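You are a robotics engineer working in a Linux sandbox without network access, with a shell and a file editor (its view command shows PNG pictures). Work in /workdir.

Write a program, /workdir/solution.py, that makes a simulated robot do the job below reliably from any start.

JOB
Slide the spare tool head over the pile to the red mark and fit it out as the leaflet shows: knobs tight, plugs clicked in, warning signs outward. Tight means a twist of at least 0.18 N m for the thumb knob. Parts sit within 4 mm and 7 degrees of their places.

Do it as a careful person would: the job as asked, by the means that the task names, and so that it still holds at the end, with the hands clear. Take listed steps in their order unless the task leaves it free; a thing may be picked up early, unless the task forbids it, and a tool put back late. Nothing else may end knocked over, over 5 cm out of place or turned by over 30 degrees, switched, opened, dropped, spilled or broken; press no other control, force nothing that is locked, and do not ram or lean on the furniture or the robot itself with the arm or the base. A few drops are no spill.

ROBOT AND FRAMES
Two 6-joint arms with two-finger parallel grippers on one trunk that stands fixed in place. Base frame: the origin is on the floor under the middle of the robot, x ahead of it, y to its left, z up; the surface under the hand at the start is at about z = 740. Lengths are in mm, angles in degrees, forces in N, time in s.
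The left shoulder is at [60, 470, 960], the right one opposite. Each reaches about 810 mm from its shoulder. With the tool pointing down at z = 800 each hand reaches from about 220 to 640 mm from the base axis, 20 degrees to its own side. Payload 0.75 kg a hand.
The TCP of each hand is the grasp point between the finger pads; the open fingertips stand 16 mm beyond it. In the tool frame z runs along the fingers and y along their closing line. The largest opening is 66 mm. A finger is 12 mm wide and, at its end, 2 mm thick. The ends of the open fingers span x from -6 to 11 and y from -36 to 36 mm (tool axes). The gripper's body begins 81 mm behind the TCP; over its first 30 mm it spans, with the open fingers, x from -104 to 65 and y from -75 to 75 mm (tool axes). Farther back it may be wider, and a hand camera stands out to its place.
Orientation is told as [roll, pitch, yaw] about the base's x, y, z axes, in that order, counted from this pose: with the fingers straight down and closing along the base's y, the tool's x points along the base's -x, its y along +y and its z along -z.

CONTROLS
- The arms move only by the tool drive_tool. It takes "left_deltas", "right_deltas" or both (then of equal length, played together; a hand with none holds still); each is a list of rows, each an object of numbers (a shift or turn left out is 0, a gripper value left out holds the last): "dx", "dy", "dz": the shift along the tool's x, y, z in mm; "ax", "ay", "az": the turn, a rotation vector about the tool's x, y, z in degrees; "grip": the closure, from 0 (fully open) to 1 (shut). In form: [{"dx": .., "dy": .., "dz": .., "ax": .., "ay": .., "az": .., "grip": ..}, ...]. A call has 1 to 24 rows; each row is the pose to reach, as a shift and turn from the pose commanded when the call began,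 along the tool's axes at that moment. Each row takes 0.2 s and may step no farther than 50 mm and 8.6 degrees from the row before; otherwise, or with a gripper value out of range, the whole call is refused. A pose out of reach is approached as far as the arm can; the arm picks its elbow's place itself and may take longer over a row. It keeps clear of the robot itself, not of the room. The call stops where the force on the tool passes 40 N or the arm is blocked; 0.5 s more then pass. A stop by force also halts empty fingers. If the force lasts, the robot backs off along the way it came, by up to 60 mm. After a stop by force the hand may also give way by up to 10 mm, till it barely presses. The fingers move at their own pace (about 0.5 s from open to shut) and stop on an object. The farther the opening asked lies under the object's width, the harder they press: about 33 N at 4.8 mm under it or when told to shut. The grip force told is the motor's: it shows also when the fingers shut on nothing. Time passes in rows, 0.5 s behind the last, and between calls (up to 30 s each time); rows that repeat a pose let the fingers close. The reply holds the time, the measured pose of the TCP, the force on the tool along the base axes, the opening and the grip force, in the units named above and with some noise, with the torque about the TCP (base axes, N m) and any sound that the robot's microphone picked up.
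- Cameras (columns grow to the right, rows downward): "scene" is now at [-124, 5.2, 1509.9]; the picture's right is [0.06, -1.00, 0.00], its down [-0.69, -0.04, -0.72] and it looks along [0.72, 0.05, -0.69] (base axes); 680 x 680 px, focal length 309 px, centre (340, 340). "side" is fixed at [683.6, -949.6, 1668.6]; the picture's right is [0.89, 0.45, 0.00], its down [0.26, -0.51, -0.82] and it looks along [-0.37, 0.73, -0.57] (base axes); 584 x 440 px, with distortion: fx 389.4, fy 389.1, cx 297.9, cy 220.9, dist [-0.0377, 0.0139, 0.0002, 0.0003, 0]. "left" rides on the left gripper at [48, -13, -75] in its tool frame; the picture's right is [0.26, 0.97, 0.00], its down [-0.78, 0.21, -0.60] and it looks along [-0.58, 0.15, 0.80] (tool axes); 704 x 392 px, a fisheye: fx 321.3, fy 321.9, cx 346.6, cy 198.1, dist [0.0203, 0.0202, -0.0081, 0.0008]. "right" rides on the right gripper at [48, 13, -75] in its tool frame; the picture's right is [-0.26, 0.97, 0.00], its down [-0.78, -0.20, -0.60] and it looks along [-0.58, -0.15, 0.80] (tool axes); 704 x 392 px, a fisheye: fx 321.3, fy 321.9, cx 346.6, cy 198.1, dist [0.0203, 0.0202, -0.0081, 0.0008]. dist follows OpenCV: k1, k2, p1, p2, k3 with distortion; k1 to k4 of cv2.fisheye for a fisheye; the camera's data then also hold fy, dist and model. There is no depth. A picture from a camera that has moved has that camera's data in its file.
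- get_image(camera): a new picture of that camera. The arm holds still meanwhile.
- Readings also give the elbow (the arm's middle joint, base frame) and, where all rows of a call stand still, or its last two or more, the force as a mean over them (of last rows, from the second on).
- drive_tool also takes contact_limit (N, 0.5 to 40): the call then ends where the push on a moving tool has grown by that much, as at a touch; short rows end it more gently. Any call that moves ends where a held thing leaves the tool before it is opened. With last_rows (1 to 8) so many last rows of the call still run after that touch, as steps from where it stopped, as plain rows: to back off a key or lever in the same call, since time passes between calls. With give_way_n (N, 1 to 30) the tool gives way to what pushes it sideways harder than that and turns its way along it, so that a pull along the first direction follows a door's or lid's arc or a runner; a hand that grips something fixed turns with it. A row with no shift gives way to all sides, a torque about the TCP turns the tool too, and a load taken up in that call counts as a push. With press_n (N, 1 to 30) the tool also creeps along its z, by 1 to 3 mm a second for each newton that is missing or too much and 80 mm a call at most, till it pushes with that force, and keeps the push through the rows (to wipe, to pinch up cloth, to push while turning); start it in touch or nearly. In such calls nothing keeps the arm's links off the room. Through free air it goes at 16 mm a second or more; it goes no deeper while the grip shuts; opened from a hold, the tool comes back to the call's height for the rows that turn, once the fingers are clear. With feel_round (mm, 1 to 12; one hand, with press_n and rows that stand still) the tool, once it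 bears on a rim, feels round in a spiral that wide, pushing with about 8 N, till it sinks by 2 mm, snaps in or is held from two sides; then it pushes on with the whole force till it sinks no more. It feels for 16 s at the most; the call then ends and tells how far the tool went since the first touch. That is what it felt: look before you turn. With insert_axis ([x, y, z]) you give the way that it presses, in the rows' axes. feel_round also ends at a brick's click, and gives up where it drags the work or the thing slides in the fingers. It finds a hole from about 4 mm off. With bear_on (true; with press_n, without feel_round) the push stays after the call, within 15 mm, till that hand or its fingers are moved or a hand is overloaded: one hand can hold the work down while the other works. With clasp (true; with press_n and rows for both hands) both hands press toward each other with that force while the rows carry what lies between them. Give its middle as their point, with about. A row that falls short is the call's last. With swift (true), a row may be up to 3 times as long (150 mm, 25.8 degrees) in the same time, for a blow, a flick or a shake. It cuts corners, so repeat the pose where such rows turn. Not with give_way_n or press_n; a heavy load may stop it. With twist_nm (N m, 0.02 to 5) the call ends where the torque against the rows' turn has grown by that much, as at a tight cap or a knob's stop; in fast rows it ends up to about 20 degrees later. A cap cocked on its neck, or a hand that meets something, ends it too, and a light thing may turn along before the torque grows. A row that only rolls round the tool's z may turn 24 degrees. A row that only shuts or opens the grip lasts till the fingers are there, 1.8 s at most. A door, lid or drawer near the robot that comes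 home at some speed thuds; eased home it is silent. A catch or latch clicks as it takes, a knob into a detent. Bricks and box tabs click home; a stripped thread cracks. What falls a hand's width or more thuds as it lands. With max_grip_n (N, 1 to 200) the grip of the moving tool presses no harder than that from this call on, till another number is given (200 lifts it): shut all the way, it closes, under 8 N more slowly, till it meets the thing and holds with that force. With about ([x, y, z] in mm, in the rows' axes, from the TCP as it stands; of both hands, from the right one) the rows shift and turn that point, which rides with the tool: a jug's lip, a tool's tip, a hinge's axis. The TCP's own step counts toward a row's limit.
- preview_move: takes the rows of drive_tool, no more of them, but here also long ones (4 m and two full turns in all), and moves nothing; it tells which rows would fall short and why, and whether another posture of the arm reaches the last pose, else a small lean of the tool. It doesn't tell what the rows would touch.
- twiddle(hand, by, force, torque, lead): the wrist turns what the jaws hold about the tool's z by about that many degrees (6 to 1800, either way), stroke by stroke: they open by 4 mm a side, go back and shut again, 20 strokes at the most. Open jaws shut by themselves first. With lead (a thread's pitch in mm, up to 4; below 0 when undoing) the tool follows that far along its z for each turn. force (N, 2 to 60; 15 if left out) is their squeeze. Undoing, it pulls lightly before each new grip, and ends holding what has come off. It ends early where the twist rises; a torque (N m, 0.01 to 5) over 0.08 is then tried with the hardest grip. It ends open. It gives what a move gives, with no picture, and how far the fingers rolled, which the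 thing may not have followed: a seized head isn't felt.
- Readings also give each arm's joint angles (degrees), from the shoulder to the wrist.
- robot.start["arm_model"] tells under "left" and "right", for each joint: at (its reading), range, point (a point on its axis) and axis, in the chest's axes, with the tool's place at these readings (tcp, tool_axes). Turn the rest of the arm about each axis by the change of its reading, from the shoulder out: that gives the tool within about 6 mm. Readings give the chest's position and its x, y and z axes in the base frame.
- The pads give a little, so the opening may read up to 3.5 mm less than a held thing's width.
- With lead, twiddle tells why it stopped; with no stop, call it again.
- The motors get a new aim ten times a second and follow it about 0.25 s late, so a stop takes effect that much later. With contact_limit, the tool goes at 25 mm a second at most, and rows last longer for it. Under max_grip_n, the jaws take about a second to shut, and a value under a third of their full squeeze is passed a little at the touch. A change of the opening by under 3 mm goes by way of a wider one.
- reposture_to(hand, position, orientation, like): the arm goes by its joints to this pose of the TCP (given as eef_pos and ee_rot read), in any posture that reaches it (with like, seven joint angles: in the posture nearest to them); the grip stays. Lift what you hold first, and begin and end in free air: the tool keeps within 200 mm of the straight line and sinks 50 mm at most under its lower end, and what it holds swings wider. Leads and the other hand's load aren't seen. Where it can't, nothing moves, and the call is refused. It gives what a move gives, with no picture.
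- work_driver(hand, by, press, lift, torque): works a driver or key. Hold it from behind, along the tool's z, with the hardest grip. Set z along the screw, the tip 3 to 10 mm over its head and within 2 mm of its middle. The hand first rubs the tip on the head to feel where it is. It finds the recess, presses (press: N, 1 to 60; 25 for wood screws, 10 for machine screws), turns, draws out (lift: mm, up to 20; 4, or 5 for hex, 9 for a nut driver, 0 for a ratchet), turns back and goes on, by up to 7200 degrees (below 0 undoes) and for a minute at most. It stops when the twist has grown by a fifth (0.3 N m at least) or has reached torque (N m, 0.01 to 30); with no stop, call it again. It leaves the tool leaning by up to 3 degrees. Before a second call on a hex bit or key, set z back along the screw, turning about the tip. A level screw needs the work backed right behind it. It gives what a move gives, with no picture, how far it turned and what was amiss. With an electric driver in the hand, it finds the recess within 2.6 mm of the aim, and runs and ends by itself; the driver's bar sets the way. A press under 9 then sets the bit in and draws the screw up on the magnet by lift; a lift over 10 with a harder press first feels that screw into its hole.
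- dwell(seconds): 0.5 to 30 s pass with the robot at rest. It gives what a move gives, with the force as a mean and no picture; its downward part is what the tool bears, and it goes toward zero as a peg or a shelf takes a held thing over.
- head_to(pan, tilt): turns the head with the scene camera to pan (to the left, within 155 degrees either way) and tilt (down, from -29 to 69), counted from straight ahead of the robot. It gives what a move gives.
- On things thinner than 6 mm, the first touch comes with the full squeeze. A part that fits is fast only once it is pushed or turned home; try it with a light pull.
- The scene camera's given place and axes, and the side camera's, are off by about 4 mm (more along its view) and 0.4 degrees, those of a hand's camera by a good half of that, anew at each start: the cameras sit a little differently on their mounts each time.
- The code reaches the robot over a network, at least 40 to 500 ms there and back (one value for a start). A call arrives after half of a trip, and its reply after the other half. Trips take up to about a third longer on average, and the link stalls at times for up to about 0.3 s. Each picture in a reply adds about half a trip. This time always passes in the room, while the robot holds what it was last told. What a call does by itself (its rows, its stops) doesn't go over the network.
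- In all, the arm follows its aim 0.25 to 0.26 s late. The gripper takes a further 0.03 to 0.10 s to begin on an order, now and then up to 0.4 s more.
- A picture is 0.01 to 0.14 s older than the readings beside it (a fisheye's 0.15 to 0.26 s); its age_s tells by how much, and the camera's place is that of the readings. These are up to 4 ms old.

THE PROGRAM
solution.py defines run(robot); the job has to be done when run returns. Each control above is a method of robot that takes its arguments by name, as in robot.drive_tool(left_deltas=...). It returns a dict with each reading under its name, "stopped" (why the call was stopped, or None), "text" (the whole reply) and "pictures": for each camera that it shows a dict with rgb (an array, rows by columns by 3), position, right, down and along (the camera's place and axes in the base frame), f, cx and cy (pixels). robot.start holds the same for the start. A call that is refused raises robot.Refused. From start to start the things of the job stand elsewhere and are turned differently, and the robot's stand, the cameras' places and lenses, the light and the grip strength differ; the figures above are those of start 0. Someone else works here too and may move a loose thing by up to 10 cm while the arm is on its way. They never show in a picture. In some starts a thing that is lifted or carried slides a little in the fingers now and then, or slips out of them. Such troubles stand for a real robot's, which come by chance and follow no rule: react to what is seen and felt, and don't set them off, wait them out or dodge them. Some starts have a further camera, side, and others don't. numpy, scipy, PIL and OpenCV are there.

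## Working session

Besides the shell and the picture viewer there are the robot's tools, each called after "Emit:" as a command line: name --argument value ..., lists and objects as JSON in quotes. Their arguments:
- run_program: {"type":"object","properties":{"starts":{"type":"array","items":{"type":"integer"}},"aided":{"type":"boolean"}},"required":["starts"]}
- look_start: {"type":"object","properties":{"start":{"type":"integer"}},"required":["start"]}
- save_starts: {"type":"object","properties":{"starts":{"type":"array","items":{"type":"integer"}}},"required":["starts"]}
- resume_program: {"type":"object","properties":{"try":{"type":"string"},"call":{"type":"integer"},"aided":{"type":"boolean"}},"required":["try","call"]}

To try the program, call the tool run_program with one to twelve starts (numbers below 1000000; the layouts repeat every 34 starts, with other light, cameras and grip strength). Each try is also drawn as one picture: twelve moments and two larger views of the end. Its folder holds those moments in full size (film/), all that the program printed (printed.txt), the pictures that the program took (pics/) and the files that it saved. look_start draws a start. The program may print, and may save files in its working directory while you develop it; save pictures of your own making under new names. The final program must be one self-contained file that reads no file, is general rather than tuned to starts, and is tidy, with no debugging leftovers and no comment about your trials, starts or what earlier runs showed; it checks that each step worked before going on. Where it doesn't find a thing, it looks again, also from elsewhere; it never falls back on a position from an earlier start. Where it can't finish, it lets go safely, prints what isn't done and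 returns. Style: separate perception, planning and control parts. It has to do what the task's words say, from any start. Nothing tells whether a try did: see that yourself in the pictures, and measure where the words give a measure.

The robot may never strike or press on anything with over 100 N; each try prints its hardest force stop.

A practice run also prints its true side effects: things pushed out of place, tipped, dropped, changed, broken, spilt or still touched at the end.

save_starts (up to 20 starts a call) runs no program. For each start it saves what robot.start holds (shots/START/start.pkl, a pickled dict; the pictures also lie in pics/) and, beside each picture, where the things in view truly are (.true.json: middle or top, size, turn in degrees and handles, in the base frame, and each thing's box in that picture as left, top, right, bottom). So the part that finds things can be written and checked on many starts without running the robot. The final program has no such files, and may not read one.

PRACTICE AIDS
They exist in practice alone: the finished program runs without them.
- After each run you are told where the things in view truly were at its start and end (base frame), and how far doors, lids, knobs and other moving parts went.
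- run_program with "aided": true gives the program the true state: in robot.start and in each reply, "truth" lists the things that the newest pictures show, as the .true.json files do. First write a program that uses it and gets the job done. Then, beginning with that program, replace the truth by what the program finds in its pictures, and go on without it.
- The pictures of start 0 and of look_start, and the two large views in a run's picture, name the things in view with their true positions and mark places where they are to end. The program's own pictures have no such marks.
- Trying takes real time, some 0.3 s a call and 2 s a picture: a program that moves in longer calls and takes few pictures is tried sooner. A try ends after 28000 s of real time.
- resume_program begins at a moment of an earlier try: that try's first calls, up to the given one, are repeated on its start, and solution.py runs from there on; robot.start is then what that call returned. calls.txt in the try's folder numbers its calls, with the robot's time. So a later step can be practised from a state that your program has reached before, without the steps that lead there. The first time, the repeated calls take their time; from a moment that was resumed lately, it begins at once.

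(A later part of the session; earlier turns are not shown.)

```bash
cd /workdir; awk '/^== ss 0/{f=1} /^== sg 0/{f=0} f' runs/050_start34/log.txt | cut -c1-230 | head -120
```

```text
== ss 0 right 1 g 252 28/-19 20/90 cost 7.2 t 299.8
   [47] pre [-0.5 -0.7 0.0 0.0 0.0 1.1] 0.72 246 cam None
   [48] pre [0.4 0.5 0.0 0.0 0.0 -0.1] 0.68 257 cam None
   squeeze 5 27.0
   grip right 26.4 22.7 [-3.2, -1.7, 2.5]
   ! right 322.6 ['stopped in row 5 (right hand): the held thing left the tool; the commanded pose is now the measured one']
>>> Trying again: the sheet separator slipped out of the right hand.
   TRUTH sheet separator [ 126. -279.   12.] 117
== searched 3 51 343.6 rg[5 -310 0] rg[5 -400 0] sg[-158 142 3]L bn[-150 50 0] bn[158 105 0] vv[-136 -38 0] fs[-61 208 0] fs[-34 474 0] ls[128 289 0] ls[268 196 0] tk[-168 -238 0] tk[182 -320 0] ss[131 -312 46]L missing []
== ss 0 right 2 g 167 28/88 23/45 cost 16.7 t 343.6
   [52] pre [0.1 0.2 -1.2 0.2 0.1 0.8] 0.67 100 cam (0.53, 67)
   [53] pre [-0.2 0.8 1.5 -0.6 0.0 -0.0] 0.73 146 cam None
   squeeze 5 25.3
   squeeze 8 24.2
   squeeze 12 23.8
   squeeze 18 23.6
   grip right 23.5 23.7 [-11.6, -6.9, 1.4]
   TRUTH sheet separator [ 134. -276.   24.] 98
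   [54] held [1.5 0.2 7.1 -1.7 -13.5 -2.3] 0.54 96 cam None w 23.3
   [55] held [3.7 -0.4 2.4 1.8 -13.2 0.9] 0.19 97 cam None w 23.3
   [56] held [2.1 0.0 5.7 3.1 -17.6 -2.5] 0.66 98 cam None w 23.3
   [57] held [1.1 0.4 0.2 2.2 -8.5 2.6] 0.76 93 cam 0.6 w 23.4
   [58] held [-1.5 0.3 -1.9 0.5 15.9 1.0] 0.87 93 cam 0.61 w 23.4
== ss 0 left 1 g 9 59/-134 30/-0 cost 37.6 t 412.7
== ss 0 right 1 g 179 41/157 52/10 cost 37.6 t 412.7
== ss 0 left 1 g 163 14/37 50/-9 cost 37.6 t 412.7
   TRUTH sheet separator [-150. -104.   12.] 117
   [59] pre [1.5 -0.1 -0.6 -2.2 0.7 0.8] 0.56 112 cam (0.75, 172)
   [60] pre [2.6 3.9 -0.6 -1.7 0.2 -0.3] 0.59 115 cam (0.53, 74)
   squeeze 5 0.2
>>> Trying again: the sheet separator was missed by the fingers.
   TRUTH vacuum valve [-201.   28.   18.] 180
== searched 18 78 583.3 rg[5 -310 0] rg[5 -400 0] sg[-158 142 3]L bn[-150 50 0] bn[158 105 0] fs[-61 208 0] fs[-34 474 0] ls[128 289 0] ls[268 196 0] tk[-168 -238 0] tk[182 -320 0] ss[-159 -125 46]L vv[-185 52 9]L missing []
== ss 0 left 1 g 8 43/-7 20/-0 cost 42.8 t 583.3
== ss 0 right 1 g 191 52/37 57/-129 cost 42.8 t 583.3
== ss 0 left 1 g 164 19/37 36/-164 cost 42.8 t 583.3
   [79] pre [2.3 -1.1 -0.7 1.7 2.9 -0.1] 0.71 113 cam (0.71, 136)
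   [80] pre [-0.8 0.7 0.8 -0.4 -0.3 -0.2] 0.79 114 cam (0.46, 76)
   squeeze 5 0.0
>>> Trying again: the sheet separator was missed by the fingers.
   TRUTH sheet separator [-144. -110.   12.] 117
   HEAD moved -5.4 to -45.5
== searched 3 83 638.4 rg[5 -310 0] rg[5 -400 0] sg[-158 142 3]L bn[-150 50 0] bn[158 105 0] fs[-61 208 0] fs[-34 474 0] ls[128 289 0] ls[268 196 0] tk[-168 -238 0] tk[182 -320 0] vv[-185 52 9]L ss[-155 -127 47]L missing []
== slide left 20/-40 t 638.4
   squeeze 20 23.8
   HEAD moved 5.3 to -40.2
== ss 0 right 1 g 9 39/152 30/-0 cost 48.1 t 664.2
== ss 0 left 1 g 191 23/-139 66/-6 cost 48.1 t 664.2
== ss 0 right 1 g 165 3/8 63/9 cost 48.1 t 664.2
   [84] pre [0.1 -0.8 -0.5 1.8 0.3 0.4] 0.8 125 cam (0.78, 265)
   [85] pre [0.1 -0.1 -0.3 0.0 -0.3 0.3] 0.68 145 cam None
   squeeze 5 25.4
   ! right 688.8 ['stopped in row 1 (right hand): the held thing left the tool; the commanded pose is now the measured one']
   squeeze 8 3.8
   squeeze 12 3.8
   squeeze 18 3.8
>>> Trying again: the sheet separator was missed by the fingers.
   TRUTH sheet separator [-120. -125.   15.] 82
== searched 3 88 710.6 rg[5 -310 0] rg[5 -400 0] sg[-158 142 3]L bn[-150 50 0] bn[158 105 0] fs[-61 208 0] fs[-34 474 0] ls[128 289 0] ls[268 196 0] tk[-168 -238 0] tk[182 -320 0] vv[-185 52 9]L ss[-89 -161 12]L missing []
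== ss 0 right 2 g 194 16/106 70/130 cost 6.9 t 710.6
   [89] pre [0.1 -0.7 1.0 -2.0 -1.8 -0.5] 0.76 236 cam (0.75, 269)
   [90] pre [0.0 0.3 0.5 0.1 -0.3 -0.1] 0.65 225 cam None
   squeeze 5 3.4
   grip right 2.9 23.9 [-1.1, -1.7, 3.0]
   [91] held [0.8 0.4 -1.3 0.6 2.8 0.5] 0.52 134 cam 0.72 w 2.9
   [92] held [7.0 0.3 -10.1 -0.1 -25.9 -0.1] 0.25 183 cam 0.72 w 2.9
   [93] held [2.4 0.4 -1.7 1.1 9.9 -1.1] 0.3 141 cam 0.72 w 2.9
   [94] held [1.0 -0.3 2.9 -0.5 4.7 0.0] 0.66 133 cam 0.66 w 2.9
   [95] held [-0.1 0.0 0.1 -0.2 -0.1 -0.2] 0.7 134 cam 0.69 w 2.9
== ss 0 right 1 g 8 20/40 20/-0 cost 2.3 t 771.8
   TRUTH sheet separator [-145. -323.   32.] 0
   [96] pre [2.7 -2.2 0.0 -0.0 0.0 -0.5] 0.77 245 cam (0.67, 300)
   [97] pre [-0.0 -0.2 0.0 -0.0 0.0 -0.4] 0.83 261 cam (0.66, 274)
   squeeze 5 23.9
   grip right 23.8 23.6 [2.1, 0.5, 6.7]
   [98] held [-1.8 0.2 -0.9 0.0 0.4 0.3] 0.76 245 cam 0.61 w 23.8
   [99] held [-0.6 -0.0 1.2 0.8 -0.9 -0.1] 0.72 244 cam 0.8 w 23.8
   settle [0.0 0.0 18.0] [0.2 0.6 0.8]
   settle [0.0 0.0 18.0] [-0.0 0.7 0.7]
   tip to [0.0 0.0 10.0] [0.2 -0.2 10.4] [5.8, 9.4, 3.1]
   [100] held [0.0 0.0 0.0 0.1 -0.3 -0.2] 0.67 238 cam 0.8 w 23.8
   tip to [0.6 0.4 9.5] [1.2 0.8 9.7] [5.2, 6.6, 3.0]
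   TRUTH sheet separator [ -84. -121.   66.] 2
   [101] seated ss [0.7 0.5 1.1 -0.2 -1.6 5.7] z 35.8 0.72 223 cam 0.77
== square 0 right 1 20/-0 t 804.8
   press 0.0 [-5.7, 1.0, -5.4] [-80.8 -124.9 104.6]
   [102] seated ss [-0.7 -0.6 0.3 -0.1 0.7 0.3] z 35.0 0.62 259 cam 0.8
```

```bash
cd /workdir && wc -l src/* && cat src/70_hand.py
```

```text
    19 src/00_head.py
   252 src/10_geometry.py
    78 src/15_linkage.py
    61 src/20_models.py
    72 src/22_fixture.py
   178 src/24_parts.py
   107 src/30_bench.py
   232 src/40_camera.py
   137 src/42_calibration.py
    96 src/44_parts_seen.py
   206 src/46_search.py
   532 src/50_planning.py
   135 src/52_sweeping.py
   209 src/60_arm.py
   491 src/70_hand.py
   320 src/80_job.py
  3125 total


# =============================================================================
# Control: a hand that looks, takes, carries and fits parts
# =============================================================================

SEEN = 0.35                 # the least share of a part's edges that a picture has to bear out
BITING, TIGHT = 0.2, 0.29   # N m that the wrist reads, its own friction included, as a knob seats and once it is tight
SEARCH = vec(*[radius * rot_z(angle)[:, 0] for radius, count in ((0.0, 2), (1.0, 6), (2.0, 9))
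               for angle in np.arange(count) * 360 / count])     # where a hole is tried, from where it is seen


class Lost(Trouble):
    """A part is not where it was believed."""

    def __init__(self, part, how):
        super().__init__(f"the {part.kind.name} {how}")
        self.part = part


class Hand(Arm):
    """An arm with its camera and planner, and the part that it holds.

    A place is given as a function that tells its pose, since seats ride with the head.
    """

    def __init__(self, robot, side, bench):
        super().__init__(robot, side)
        self.bench, self.planner = bench, Planner(side, self.calibration, bench)
        self.part, self.hold = None, None       # the held part and its pose in the tool's frame
        self.grasp, self.held_width = 0, 0.0
        self.witness = None                     # the other hand, while its camera watches the held part

    # -- looking and moving about ------------------------------------------------

    def look(self, screens=()):
        """Take a picture, and learn from the fixture in it where the hand and the head truly are."""
        self._follow()
        view, bench = self.picture(), self.bench
        start, doubt = view.pose, self.calibration.doubt(self.joints)
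        view.fit = fit_camera(view, bench.fixture(), [*bench.part_things(), *screens], doubt)
        shift = head_shift(view, bench.head, [*bench.things()[1:], *screens])
        if shift:
            bench.move_head(shift)
            view.pose = start
            view.fit = fit_camera(view, bench.fixture(), [*bench.part_things(), *screens], doubt)
        if view.fit:
            self.calibration.learn(self.joints, view.pose, view.fit.covariance)
            self.drift = view.pose @ inverse(self.calibration.camera(self.joints))
        return view

    def _follow(self):
        if self.part:
            self.part.pose = self.tool @ self.hold

    def drive(self, aims, **options):
        done = super().drive(aims, **options)
        self._follow()
        if self.part and self.width < self.held_width - min(3.0, 0.6 * self.held_width):
            part, self.part = self.part, None
            raise Lost(part, f"slipped out of the {self.side} hand")
        return done

    @property
    def shape(self):
        return hand_at(self.side, self.tool, self.width)

    def go(self, goal, obstacles=()):
        """Travel to a pose by a clear way."""
        if self.adrift:
            self.anchor(self.tool)
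        load = apply(self.hold, self.part.kind.skin) if self.part else None
        route = self.planner.route(self.tool, goal, self.width, [*self.bench.things(self.part), *obstacles], load)
        if norm(goal[:3, 3] - self.tool[:3, 3]) > 60:
            self.drift = np.eye(4)
        if not self.travel(route, pace=25 if self.part else 45):
            raise Trouble(f"the {self.side} hand was stopped on its way")

    def look_from(self, tool, obstacles=()):
        """Look, with the fingers open, from a pose or from as near to it as the hand gets."""
        self.set_opening(OPENING)
        with contextlib.suppress(Trouble):
            self.go(tool, obstacles)
        return self.look(obstacles)

    @property
    def rest(self):
        return self.bench.base @ pose((330, self.outward * 500, 1060), leaning(self.outward * 5, 10))

    def park(self, obstacles=()):
        if norm(self.tool[:3, 3] - self.rest[:3, 3]) > 40:
            self.go(self.rest, obstacles)

    def back_off(self, stance, fence=False):
        """Let go without strain, and draw the open hand away.

        fence: the fingers first open just a little, so that a part cannot topple as it comes to rest.
        """
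        self.press(0 * UP, 2)
        self.part = None
        if fence:
            self.set_opening(min(self.width + 5.5, stance.opening))
        self.set_opening(stance.opening)
        self.line(shifted(self.tool, stance.way_out))

    # -- the head ------------------------------------------------------------------

    def slide(self, stance):
        """Take the head's red handle and move it along its rails to the mark."""
        self.set_opening(stance.opening)
        self.go(stance.outside)
        self.look()
        handle = apply(stance.tool, PINCH)
        handle[1] = apply(self.bench.head, HANDLE)[1]
        self.line(shifted(stance.tool, handle - apply(stance.tool, PINCH)))
        self.settle(handle, PINCH, vec(1, 1, 3))
        self.set_opening(0, 20)
        start = apply(self.tool, PINCH)
        self.settle(start + (0, self.bench.head_miss, 0), PINCH, vec(3, 0.4, 3))
        self.bench.move_head((apply(self.tool, PINCH) - start)[1])
        self.back_off(stance)
        self.look()

    # -- taking ----------------------------------------------------------------------

    @contextlib.contextmanager
    def _around(self, part, stance):
        """Bring the open fingers around a part. They leave it again if there is trouble."""
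        self.set_opening(stance.opening)
        self.go(stance.outside)
        grasp = inverse(part.pose) @ stance.tool
        self._sight(part, 3.0)
        self.line(part.pose @ grasp)
        try:
            self._sight(part, 1.5)
            self.settle(apply(part.pose @ grasp, PINCH), PINCH, vec(0.7, 0.7, 1.2))
            yield
        except Trouble:
            self.back_off(stance)
            raise

    def take(self, part, transfer):
        """Pinch the part and lift it."""
        with self._around(part, transfer.take):
            flat = part.kind.topples and self._lowest(transfer.take.tool) < 4.0
            if flat:        # it is pinched with the fingertips bearing lightly on the table
                self.glide(-(self._lowest(self.tool) + 2.0) * UP, pace=2.5)
                self.touch_down(9)
            low, depth = self.tool, self.bench.depth(part.kind, part.pose)
            before = self._grip(part, transfer, 0 if flat else 3 + max(0.0, depth))
            if not self._rise(low[2, 3] + max(LIFT, depth + 18)):
                self.line(low)
                raise Lost(part, "is stuck")
        turned = norm(twist_between(before, self.hold)[3:]) > 5
        self.watch_hold(*[before, blend(before, self.hold, 0.5)] * turned)

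    def take_over(self, giver, transfer):
        """Pinch the part that the other hand holds out. That one then lets go, and goes to its rest."""
        part, stance = giver.part, transfer.take
        grasp = part.kind.grasps[transfer.grasp]
        bite = FINGERTIP - apply(inverse(grasp), part.kind.sites[transfer.grasp])[2]
        grasp = grasp @ pose(max(0.0, 4.5 - bite) * UP)
        self.set_opening(stance.opening)
        self.go(stance.outside, giver.shape)
        try:
            for back, doubt in ((35, 5.0), (12, 2.0), (0, 1.5)):
                self.line(part.pose @ grasp @ pose(-back * UP))
                where, fit = fit_offered(self.picture(), part, giver.tool, giver.shape, doubt)
                if fit.support < SEEN:
                    raise Trouble(f"the {self.side} hand does not make out the {part.kind.name} held out to it")
                part.pose = where
            across = self.tool[:3, 1]       # the shutting fingers may push it into the other hand, but not out of it
            self.settle(apply(part.pose @ grasp, PINCH) - across * (across @ giver.tool[:3, 2]), PINCH, vec(1, 1, 1))
            self._grip(part, transfer)
        except Trouble:
            self.back_off(stance)
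            self.park(giver.shape)
            raise
        giver.part = None
        if self.adrift:
            giver.command, giver.adrift = giver.read_tool, True
        giver.back_off(transfer.offer.put)
        giver.park(self.shape)
        self.watch_hold()

    def _lowest(self, tool):
        return apply(tool, finger_skins(self.width))[:, 2].min()

    def _grip(self, part, transfer, rise=0.0):
        """Shut the fingers on a part, and return its pose in the tool's frame as it was before.

        A part that is askew to them is first raised by rise, to turn to the pads.
        """
        before = inverse(self.tool) @ part.pose
        width, widest = part.kind.widths[transfer.grasp], transfer.take.width + 4
        self.set_opening(0, 5)
        if rise and width + 0.6 < self.width < widest:
            self.glide(rise * UP)
            for squeeze in (8, 12, 18):
                self.set_opening(0, squeeze)
        self.set_opening(0, 200)
        if not max(1.0, width - 4) < self.width < widest:
            raise Lost(part, "was missed by the fingers")
        self.part, self.hold = part, centred(before, part.kind, transfer.grasp)
        self.grasp, self.held_width = transfer.grasp, min(self.width, width - 1)
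        return before

    def _rise(self, height):
        """Lift the hand, making up for the sag under its load. False if it is held down."""
        self.glide((height - self.tool[2, 3]) * UP)
        if self.tool[2, 3] < height - 8:
            self.glide(min(15.0, height - self.tool[2, 3]) * UP)
        return self.tool[2, 3] > height - 14

    def _sight(self, part, doubt):
        """See where the part is now, unless something hides it from here."""
        where, fit = fit_standing(self.look(), part, self.bench.things(part), doubt)
        if fit.count >= 15:
            if fit.support < SEEN:
                raise Lost(part, "is not where it was")
            part.pose = where

    def watch_hold(self, *guesses):
        """See how the part lies between the fingers. A witness sees best how it has slid and swung."""
        view, kind, things, free = self.look(), self.part.kind, self.bench.things(self.part), 1.0
        if self.witness:
            hold, fit = fit_held(self.witness.look(self.shape), view.tool, kind.body, self.hold,
                                 things + self.shape, ALONG_PADS)
            if fit.support > SEEN:
                self.hold, free = hold, 1 - ALONG_PADS
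        hold, fit = max((fit_held(view, view.tool, kind.held_body, guess, things, free)
                         for guess in (self.hold, *guesses)), key=lambda pair: pair[1].support)
        if fit.support > SEEN:
            self.hold = hold
        self._follow()

    # -- putting ---------------------------------------------------------------------

    def bring(self, place, tool, height):
        """Carry the part till it hangs straight, at a height over its place. False if it will not."""
        kind = self.part.kind
        for _ in range(5):
            goal = shifted(holding(kind, place(), self.hold, tool), height * UP)
            miss = twist_between(self.tool, goal)
            if (angle_between(goal[:3, 2], tool[:3, 2]) > 25 or self.planner.strain(goal, 1.1) == np.inf
                    or min(self.planner.room(goal, self.width, self.bench.things(self.part))) < 1):
                return False
            if norm(miss[:3]) > 30:
                self.go(goal)
            elif norm(miss[3:] * (1, 1, 2 if kind is GUARD else 1)) > 1.2:
                self.line(goal)
            else:
                return True
            self.watch_hold()
        return norm(miss[3:]) < 2.5

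    def tip_miss(self, place):
        """Where the held part's tip is, from where it is to end."""
        tip = self.part.kind.tip
        return apply(self.tool @ self.hold, tip) - apply(place(), tip)

    def height_over(self, place):
        """How far the held part has still to sink, at the end that is higher."""
        toes = self.part.kind.toes
        return (apply(self.tool @ self.hold, toes) - apply(place(), toes))[:, 2].max()

    def shift_tip(self, place, offset, pace=5):
        self.glide(offset - self.tip_miss(place), apply(self.hold, self.part.kind.tip), pace)

    def settle_tip(self, place, offset, slack=0.35):
        tip = self.part.kind.tip
        self.settle(apply(place(), tip) + offset, apply(self.hold, tip), vec(slack, slack, 1.2))

    def stand(self, spot, stance):
        """Stand or lay the part on the table, as straight as its hold allows."""
        part = self.part
        if not self.bring(lambda: spot, stance.tool, 12):
            self.go(shifted(stance.tool, 20 * UP))
            self.watch_hold()
        for height in (4.5, 1.7):
            lowest = min(apply(part.pose, part.kind.skin)[:, 2].min(), self._lowest(self.tool) + 1.0)
            self.settle(apply(self.tool, PINCH) + (height - lowest) * UP, PINCH, vec(3, 3, 0.8))
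        self.back_off(stance, fence=True)
        if spot[2, 2] > 0.9:
            part.pose = pose(part.pose[:3, 3] * (1, 1, 0), aligning(part.pose[:3, 2], UP) @ part.pose[:3, :3])
        else:
            part.pose = self.bench.settled(part.kind, part.pose, 0)

    def hold_out(self, place):
        """Bring the part to a pose in the air, for the other hand."""
        self.go(place @ inverse(self.hold))
        self.watch_hold()

    def raise_clear(self):
        """Raise the held part clear of the head."""
        self.line(shifted(self.tool, np.clip(PLATE_TOP + 25 - self.part.pose[2, 3], 15, 90) * UP))
        self.watch_hold()

    def _enter(self, place, stance):
        """Set the part's tip into its hole, or onto its stud. Returns the offset that did it.

        The hold is judged beforehand, where the tip does not merge with the hole's wall.
        Each try allows for the way that the tip has strayed in those before.
        """
        kind, strays = self.part.kind, []
        depth = min(5.0, kind.entry - kind.short + 1)

        def before():
            return shifted(place() @ kind.slant, kind.lead_in)

        for aside in SEARCH * (0.6 if kind is GUARD else 1.0):
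            if strays:
                aside = aside - np.sum(strays, 0) / (len(strays) + 1)
                self.shift_tip(place, kind.high * UP + kind.lead_in + aside)
                self.watch_hold()
            if not self.bring(before, stance.tool, kind.high):
                raise Trouble(f"the {kind.name} has slid too far in the fingers")
            over = (kind.entry + 3) * UP + aside
            self.settle_tip(place, over)
            self.look()
            self.settle_tip(place, over)
            for _ in range(2):
                self.shift_tip(place, (kind.entry - depth) * UP + aside, pace=2.5)
                self.watch_hold()
                if not kind.entry - depth / 2 < self.height_over(place) < kind.entry - 0.8:
                    break
            if self.height_over(place) < kind.entry - depth / 2:
                return self.tip_miss(place) * (1, 1, 0)
            strays.append(self.tip_miss(place) * (1, 1, 0) - aside)
            self.shift_tip(place, over + UP)
        raise Trouble(f"the {kind.name} did not go in")

    @contextlib.contextmanager
    def _witnessed(self, place, stance, other):
        """The camera sees a held guard edge-on. So the other hand's watches it from the front, if there is room."""
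        if self.part.kind is GUARD:
            self.bring(place, stance.tool, GUARD.high)
            tool = other.planner.vantage(apply(place(), GUARD.middle), self.shape)
            if tool is not None and norm(self.tip_miss(place)) < 50:
                self.witness = other
                other.look_from(tool, self.shape)
                self.watch_hold()
        try:
            yield
        finally:
            if self.witness:
                self.witness = None
                other.park(self.shape)

    def fit(self, seat, stance, other):
        """Put the held part into one of its seats on the head, and let it go."""
        part, kind = self.part, self.part.kind

        def place():
            return self.bench.seat(kind, seat)

        try:
            with self._witnessed(place, stance, other):
                self._insert(place, stance)
        except Lost:
            if norm((part.pose - place())[:2, 3]) > 6:      # else it may have slid into its seat
                self.back_off(stance)
                raise
        self.back_off(stance)
        part.pose, part.seat, part.fast = shifted(place(), kind.bite * UP * (not self.clicked)), seat, self.clicked

    def _insert(self, place, stance):
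        kind = self.part.kind
        for _ in range(3):
            self.clicked = False
            aside = self._enter(place, stance)
            if self._push_home(place, aside):
                return
            self.shift_tip(place, kind.high * UP + aside)
            self.watch_hold()
        raise Trouble(f"the {kind.name} did not go home")

    def _push_home(self, place, aside):
        """Lower the part that has entered. True once it has clicked in, or is deep enough to be let go.

        Fingers that are nearly level would slide off a plug as they press. It is let go, to be taken anew.
        """
        kind = self.part.kind
        while self.tip_miss(place)[2] > kind.short + 1.5 and not self.clicked:
            height = self.tip_miss(place)[2]
            self.shift_tip(place, max(kind.short, height - 15) * UP + aside)
            if self.tip_miss(place)[2] > height - 1:
                break
        if kind is GUARD:       # it swings in the fingers where one end is held up
            self.watch_hold()
        if not kind.clicks:
            return self.height_over(place) < kind.short + 4
        if angle_between(self.tool[:3, 2], -UP) > 66:
            return self.tip_miss(place)[2] < kind.entry / 2
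        return self._click()

    def _click(self):
        for force in (6, 12, 18, 24):
            if not self.clicked:
                self.press(-force * UP)
        return self.clicked

    def press_in(self, plug, transfer):
        """Take a plug that stands loose in its hole, and press it home. Its height will show if that has worked."""
        with self._around(plug, transfer.take):
            self.clicked = False
            self._grip(plug, transfer)
            self._click()
        self.back_off(transfer.take)
        plug.pose, plug.fast = self.bench.seat(plug.kind, plug.seat), True

    def square(self, separator, stance):
        """Push a separator's web flat against the plate's edge, which turns it straight."""
        self.set_opening(2)
        self.go(stance.outside)
        self.look()
        self.line(stance.tool)
        self.settle(apply(stance.tool, PINCH), PINCH, vec(2, 1, 1.5))
        x, _, z = apply(inverse(separator.pose) @ self.tool, finger_skins(self.width)).T
        self.glide(vec(WEB_FLUSH - x[z < SEPARATOR.height].max(), 0, 0), pace=2.5)
        self.press(vec(3, 0, 0))
        self.line(stance.tool)
        self.line(stance.outside)

    def sweep(self, plan):
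        """Draw the held guard along the lane behind the frame."""
        for _ in range(2):
            way_in, way_out, cost = plan.path(self.hold)
            if cost == np.inf:
                raise Trouble("the sucker guard has slid too far in the fingers")
            self.go(way_in[0])
            self.watch_hold()
        self.travel(way_in, pace=12)
        self.look()
        self.travel(way_out, pace=3)

    # -- tightening ------------------------------------------------------------------

    def tighten(self, knob, stroke):
        """Turn a knob down its stud, stroke by stroke, till it takes the twist."""
        planned, middle, twists = knob.pose[:3, 3].copy(), len(stroke.tools) // 2, []

        def path():
            return pose(knob.pose[:3, 3] - planned) @ stroke.tools

        self.set_opening(stroke.OPENING)
        self.go(shifted(path()[middle], 25 * UP))
        self.look()
        self.line(path()[middle])
        try:
            self.travel(path()[middle::-1], swift=True)
            for _ in range(3 + int(3000 / stroke.sweep)):
                self._sight_knob(knob)
                knob.fast = self._stroke(knob, path(), stroke, twists)
                self.set_opening(stroke.OPENING)
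                if knob.fast:
                    return
                self.travel(path()[::-1], swift=True)
            raise Trouble("a thumb knob did not come tight")
        finally:
            self.set_opening(stroke.OPENING)
            self.line(shifted(self.tool, 30 * UP))

    def _sight_knob(self, knob):
        where, fit = fit_seated(self.look(), knob, self.bench.things(knob))
        height = where[2, 3] - self.bench.seat(KNOB, knob.seat)[2, 3]
        if fit.support > SEEN and -1.5 < height < THREAD + 3:
            knob.pose[2, 3] = where[2, 3]

    def _stroke(self, knob, tools, stroke, twists):
        """Grip the knob and turn it along the poses. True once the twists that it took are those of a tight knob."""
        axis = PINCH * (0, 0, 1)
        self.settle(apply(tools[0], axis), axis, vec(0.6, 0.6, 1.2))
        self.set_opening(0, 200)
        if abs(self.width - KNOB.widths[0]) > 4.5:
            raise Lost(knob, "is not on its stud")
        room = max(0.0, knob.pose[2, 3] - self.bench.seat(KNOB, knob.seat)[2, 3])
        sinks = np.minimum(np.arange(len(tools)) * stroke.STEP / 360 * KNOB_PITCH, room)
        knob.pose[2, 3] -= sinks[-1]
        helix = [shifted(tool, -sink * UP) for tool, sink in zip(tools, sinks)]
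        done = 1
        while done < len(helix):
            count = 1 if twists else 3 if room - sinks[done] < 1.3 else 16
            self.travel(helix[done:done + count], force=-2 * UP)
            done += count
            if self.twist > BITING and room < 2.5:
                twists.append(self.twist)
            highest = np.sort(twists)[::-1]
            if highest[:2].sum() / 2 > TIGHT + 0.06 or highest[:5].sum() / 5 > TIGHT:
                return True
        return False
```

```bash
cd /workdir && cat src/80_job.py
```

```text
# =============================================================================
# Control: the job
# =============================================================================

class Job:
    """Goes through the leaflet's steps with both hands, one hand at a time."""

    # For a hand's calibration: a point of the head (y outward), azimuth aside, lean and distance.
    GAZES = [((0, 0, 100), 0, 5, 260), ((-20, 90, 100), 35, 0, 220), ((0, -40, 100), -35, 20, 200),
             ((-20, 60, 100), -40, -10, 240), ((10, 0, 100), 40, 25, 170), ((-30, 40, 100), 0, -5, 170)]

    def __init__(self, robot):
        self.bench = Bench(np.eye(4))
        self.hands = {side: Hand(robot, side, self.bench) for side in SIDES}
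        self.planners = [hand.planner for hand in self.hands.values()]
        self.busy = None            # the hand that is away from its rest
        self.unsure = []            # the parts that have to be looked for anew
        self.sought = []            # those that were last looked for
        self.sweeps = 0             # how many were made for the kind of part in hand
        self.lookouts, self.cells = {}, None

    def use(self, side):
        hand = self.hands[side]
        if self.busy not in (None, hand):
            self.busy.park()
        self.busy = hand
        return hand

    # -- finding things --------------------------------------------------------------

    def locate(self):
        """Find the fixture; from then on all poses are in its frame."""
        for hand in self.hands.values():
            hand.anchor(hand.rest)
        for yaw, side in itertools.product((0, -15, 15), self.hands):
            hand = self.hands[side]
            for y, azimuth in ((250, -35), (150, -35), (300, -10), (150, 0), (50, -30)):
                hand.calibration.start_from(np.eye(4))
                hand.travel([pose((380, hand.outward * y, 1040), leaning(hand.outward * azimuth, 0))])
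                if find_fixture(hand.picture(), hand.calibration, hand.joints, yaw):
                    self.bench.base, self.busy = hand.calibration.stand, hand
                    return
            hand.calibration.start_from(np.eye(4))
            hand.travel([hand.rest])
        raise Trouble("the spare tool head was not found")

    def calibrate(self, hand):
        """Look at the head from several sides, to learn the arm's errors. Returns the views."""
        views, calibration = [], hand.calibration
        for target, aside, lean, distance in self.GAZES:
            for more in (0, 10, 20):
                tool = hand.planner.gaze(vec(*target) * (1, hand.outward, 1), aside * hand.outward,
                                         lean + more, distance)
                if hand.planner.can_hover(tool):
                    views.append(hand.look_from(tool))
                    hand.drift = np.eye(4)
                    break
        if sum(view.fit is not None for view in views) < 3:
            raise Trouble(f"the {hand.side} camera did not make out the head")
        calibration.seen_mount = calibration.mount
        for _ in range(2):
            for view in views:
                view.mount = calibration.seen_mount
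            changes = [twist_between(calibration.mount, fit_mount(view)[0]) for view in views]
            calibration.seen_mount = nudged(calibration.mount, np.median(changes, 0), calibration.mount[:3, 3])
        self.bench.base = calibration.stand
        self.lookouts[hand.side] = Lookouts(hand.planner, views[-1], self.cells)
        return views

    def overlook(self, side, wishes):
        """Take the view that shows most of the wished cells, and lessen the wishes by it."""
        lookouts = self.lookouts[side]
        number, _ = lookouts.best(wishes)
        lookouts.used(number)
        wishes *= 1 - 0.6 * lookouts.shown[number]
        return self.use(side).look_from(lookouts.tools[number])

    def survey(self):
        """Calibrate each hand, overlook the table with it, and find the leaflet and all parts."""
        cells = self.bench.ground(25).reshape(-1, 3) + 20 * UP
        self.cells = cells[(apply(inverse(self.bench.base), cells)[:, 0] < 810)
                           & (LEAFLET.distance(cells - (220, -80, 0)) > 0)]
        survey, wishes = Survey(self.bench), np.ones(len(self.cells), np.float32)
        for side in sorted(SIDES, key=lambda side: side != self.busy.side):
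            if self.hands[side] is not self.busy:
                self.hands[side].calibration.start_from(self.bench.base)
            for view in self.calibrate(self.use(side)):
                survey.add(view)
            for _ in range(7):
                survey.add(self.overlook(side, wishes))
        leaflet = survey.leaflet()
        if leaflet is not None:
            self.bench.leaflet = LEAFLET, leaflet
        self.search(survey, wishes)

    def search(self, survey, wishes):
        """Find the parts that are missing, or turn out to be, with more and more views."""
        bench = self.bench
        for effort in range(7):
            bench.parts = [part for part in bench.parts if part.seat is not None or not survey.lacks(part.thing)]
            for lying, kind in itertools.product((False, True) if effort else (False,), KINDS[::-1]):
                if survey.views and bench.missing(kind):
                    least = Survey.SURE - 0.025 * effort if lying else Survey.LIKELY
                    known = bench.things() + [bench.leaflet]
                    found = survey.find(kind, bench.missing(kind), known, lying, least, in_shade=effort > 1)
                    bench.parts += [Part(kind, where) for where in found]
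            if not any(map(bench.missing, KINDS)):
                return
            merits = {side: self.lookouts[side].best(wishes)[1] for side in SIDES}
            merits[self.busy.side] *= 1.3
            for _ in range(3):
                survey.add(self.overlook(max(merits, key=merits.get), wishes))

    def search_again(self, parts, spread=90):
        """Forget where some parts were, and look for what is missing, first of all near the first of them."""
        self.bench.parts = [part for part in self.bench.parts if part not in parts]
        self.sought = parts
        for lookouts in self.lookouts.values():
            lookouts.forget()
        near = closeness(self.cells, parts[0].middle, spread) if parts else np.ones(len(self.cells))
        self.search(Survey(self.bench, parts), np.float32(0.02 + near))
        for found, part in itertools.product(self.bench.parts, parts):
            if found.kind is part.kind and norm(found.middle - part.middle) < 8:
                found.mishaps = part.mishaps

    # -- checking --------------------------------------------------------------------

    def gazes(self, target):
        """Views of a point of the head from the front, with the nearer hand."""
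        side = min(SIDES, key=lambda side: norm(self.hands[side].calibration.shoulder - target))
        hand = self.use(side)
        ahead = heading(target - hand.calibration.shoulder)
        for aside, lean in ((-ahead, 25), (0, 15), (-ahead / 2, 35), (-1.5 * ahead, 15)):
            tool = hand.planner.gaze(target, aside, lean, 190)
            if hand.planner.can_hover(tool):
                yield hand.look_from(tool)

    def check(self, part, hand=None):
        """See that a part sits in its seat, and return its twist from there.

        A hand that is there already looks first, unless it sees the part edge-on.
        A part that sits badly counts as loose again.
        """
        tip, seen = pose(part.kind.tip), []
        first = [hand.look()] if hand and part.kind is not GUARD else []
        for view in itertools.chain(first, self.gazes(part.middle)):
            where, fit = fit_seated(view, part, self.bench.things(part))
            if part.kind is GUARD:
                where = Survey(self.bench, views=[view]).signs_shown(where)
            miss = twist_between(part.pose @ tip, where @ tip)
            good = norm(miss[:3]) < 2.8 and (np.abs(miss[3:]) < (5, 5, 25)).all()
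            if fit.support > SEEN and fit.count > 40:
                seen.append((fit.support + 0.1 * good, good, miss, where))
                if good and fit.support > 0.55:
                    return miss
        if not seen:
            raise Lost(part, "is not in its seat")
        _, good, miss, where = best(seen)
        if good:
            return miss
        part.pose, part.seat, part.fast = where, None, False
        raise Trouble(f"the {part.kind.name} sits badly")

    def square(self, separator, skew):
        for _ in range(3):
            transfer = plan_squaring(self.planners, separator)
            if abs(skew) < 2.5 or transfer.cost == np.inf:
                return
            hand = self.use(transfer.side)
            hand.square(separator, transfer.take)
            skew = self.check(separator, hand)[5]

    # -- the steps -------------------------------------------------------------------

    def slide_head(self, slack):
        for _ in range(4):
            if abs(self.bench.head_miss) <= slack:
                return
            transfer = plan_slide(self.planners, self.bench.head_miss)
            if transfer.cost == np.inf:
                break
            self.use(transfer.side).slide(transfer.take)
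        raise Trouble("the head does not stand at the mark")

    @contextlib.contextmanager
    def handling(self, part, transfer):
        """The hand that has taken the part, from where it was or from the other. Trouble counts against its grasp."""
        hand = self.hands[transfer.side]
        try:
            if transfer.offer:
                with self.handling(part, transfer.offer) as giver:
                    giver.hold_out(transfer.offer.place)
                    try:
                        hand.take_over(giver, transfer)
                    finally:
                        self.busy = giver if giver.part else hand
            elif not hand.part:
                self.use(hand.side).take(part, transfer)
            yield hand
        except Trouble:
            part.mishaps[hand.side][transfer.grasp] += 1
            raise

    def put_away(self):
        """Put on the table what the busy hand holds, if anything."""
        hand, part = self.busy, self.busy.part
        if part:
            hand.raise_clear()
            transfer = plan_rest(self.planners, hand.side, part, hand.grasp)
            if transfer is None:
                raise Trouble(f"there is no room to put the {part.kind.name} down")
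            self.relay(part, transfer)

    def relay(self, part, transfer):
        with self.handling(part, transfer) as hand:
            hand.stand(transfer.place, transfer.put)

    def deliver(self, part, seat, transfers):
        """Make the first of the transfers: onto the table, or else into the seat."""
        if len(transfers) > 1:
            return self.relay(part, transfers[0])
        with self.handling(part, transfers[0]) as hand:
            hand.fit(seat, transfers[0].put, self.hands[SIDES[1 - SIDES.index(hand.side)]])
            miss = self.check(part, hand)
            if part.kind is SEPARATOR:
                self.square(part, miss[5])

    def fasten(self, part):
        """Tighten a knob, or press a plug in. False if neither hand can."""
        plan = (plan_stroke if part.kind is KNOB else plan_pressing)(self.planners, part)
        if plan.cost == np.inf:
            return False
        hand = self.use(plan.side)
        if part.kind is KNOB:
            hand.tighten(part, plan)
        else:
            hand.press_in(part, plan)
            self.check(part, hand)
        return True

    def fetch(self, part, guard, transfers, sweep):
        """Do the next thing toward sweeping a part out from behind the frame with the guard."""
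        ahead = ahead_in_lane(self.bench, part, sweep.side)
        for other in ahead:
            transfer = Delivery(self.planners, other).aside()
            if transfer.cost < np.inf:
                return self.relay(other, transfer)
        if len(transfers) > 1:
            return self.relay(guard, transfers[0])
        with self.handling(guard, transfers[0]) as hand:
            hand.sweep(sweep)
            self.sweeps += 1
            self.unsure += [part, *ahead]
            part.pose = shifted(part.pose, (0, (guard.middle - part.middle)[1] + 30 * hand.outward, 0))

    def advance(self, kind):
        """Do the next thing for the parts of a kind. False when there is nothing more to be done."""
        self.put_away()
        if self.unsure:
            parts, self.unsure = self.unsure, []
            self.search_again(parts)
        for part in self.bench.slack([kind]):
            return self.fasten(part)
        self.slide_head(2.5)
        if plan := plan_step(self.planners, kind):
            self.deliver(*plan)
            return True
        for part in self.bench.loose(kind):
            if plan := plan_sweep(self.planners, part, self.sweeps):
                self.fetch(part, *plan)
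                return True
        return False

    def fit_all(self, kind):
        spreads, self.sweeps = [150, 400], 0
        for _ in range(26):
            try:
                if not self.advance(kind):
                    if not (self.bench.missing(kind) and spreads):
                        return
                    self.search_again(self.sought, spreads.pop(0))
            except Trouble as trouble:
                print(f"Trying again: {trouble}.")
                self.unsure += [trouble.part] if isinstance(trouble, Lost) else []

    def undone(self, kinds=KINDS):
        """What is still to be done, in words."""
        left = [f"{len(self.bench.free_seats(kind))} x {kind.name} not fitted"
                for kind in kinds if self.bench.free_seats(kind)]
        return left + [f"a {part.kind.name} is not fast" for part in self.bench.slack(kinds)]

    def work(self):
        self.locate()
        self.survey()
        self.slide_head(1.5)
        for step in STEPS:
            for kind in step:
                self.fit_all(kind)
            if self.undone(step):
                break
        self.slide_head(1.8)

    def withdraw(self):
        """Put down what is still held, and draw the hand clear of the work."""
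        if self.busy:
            self.put_away()
            self.busy.park()


def run(robot):
    job = Job(robot)
    for stage in (job.work, job.withdraw):
        try:
            stage()
        except (Trouble, robot.Refused) as trouble:
            print(f"Stopped: {trouble}.")
    undone = ["the head is not at the mark"] * bool(abs(job.bench.head_miss) > 3) + job.undone()
    print("Not done: " + "; ".join(undone) + "." if undone else "The head stands at the mark and is fitted out.")
```

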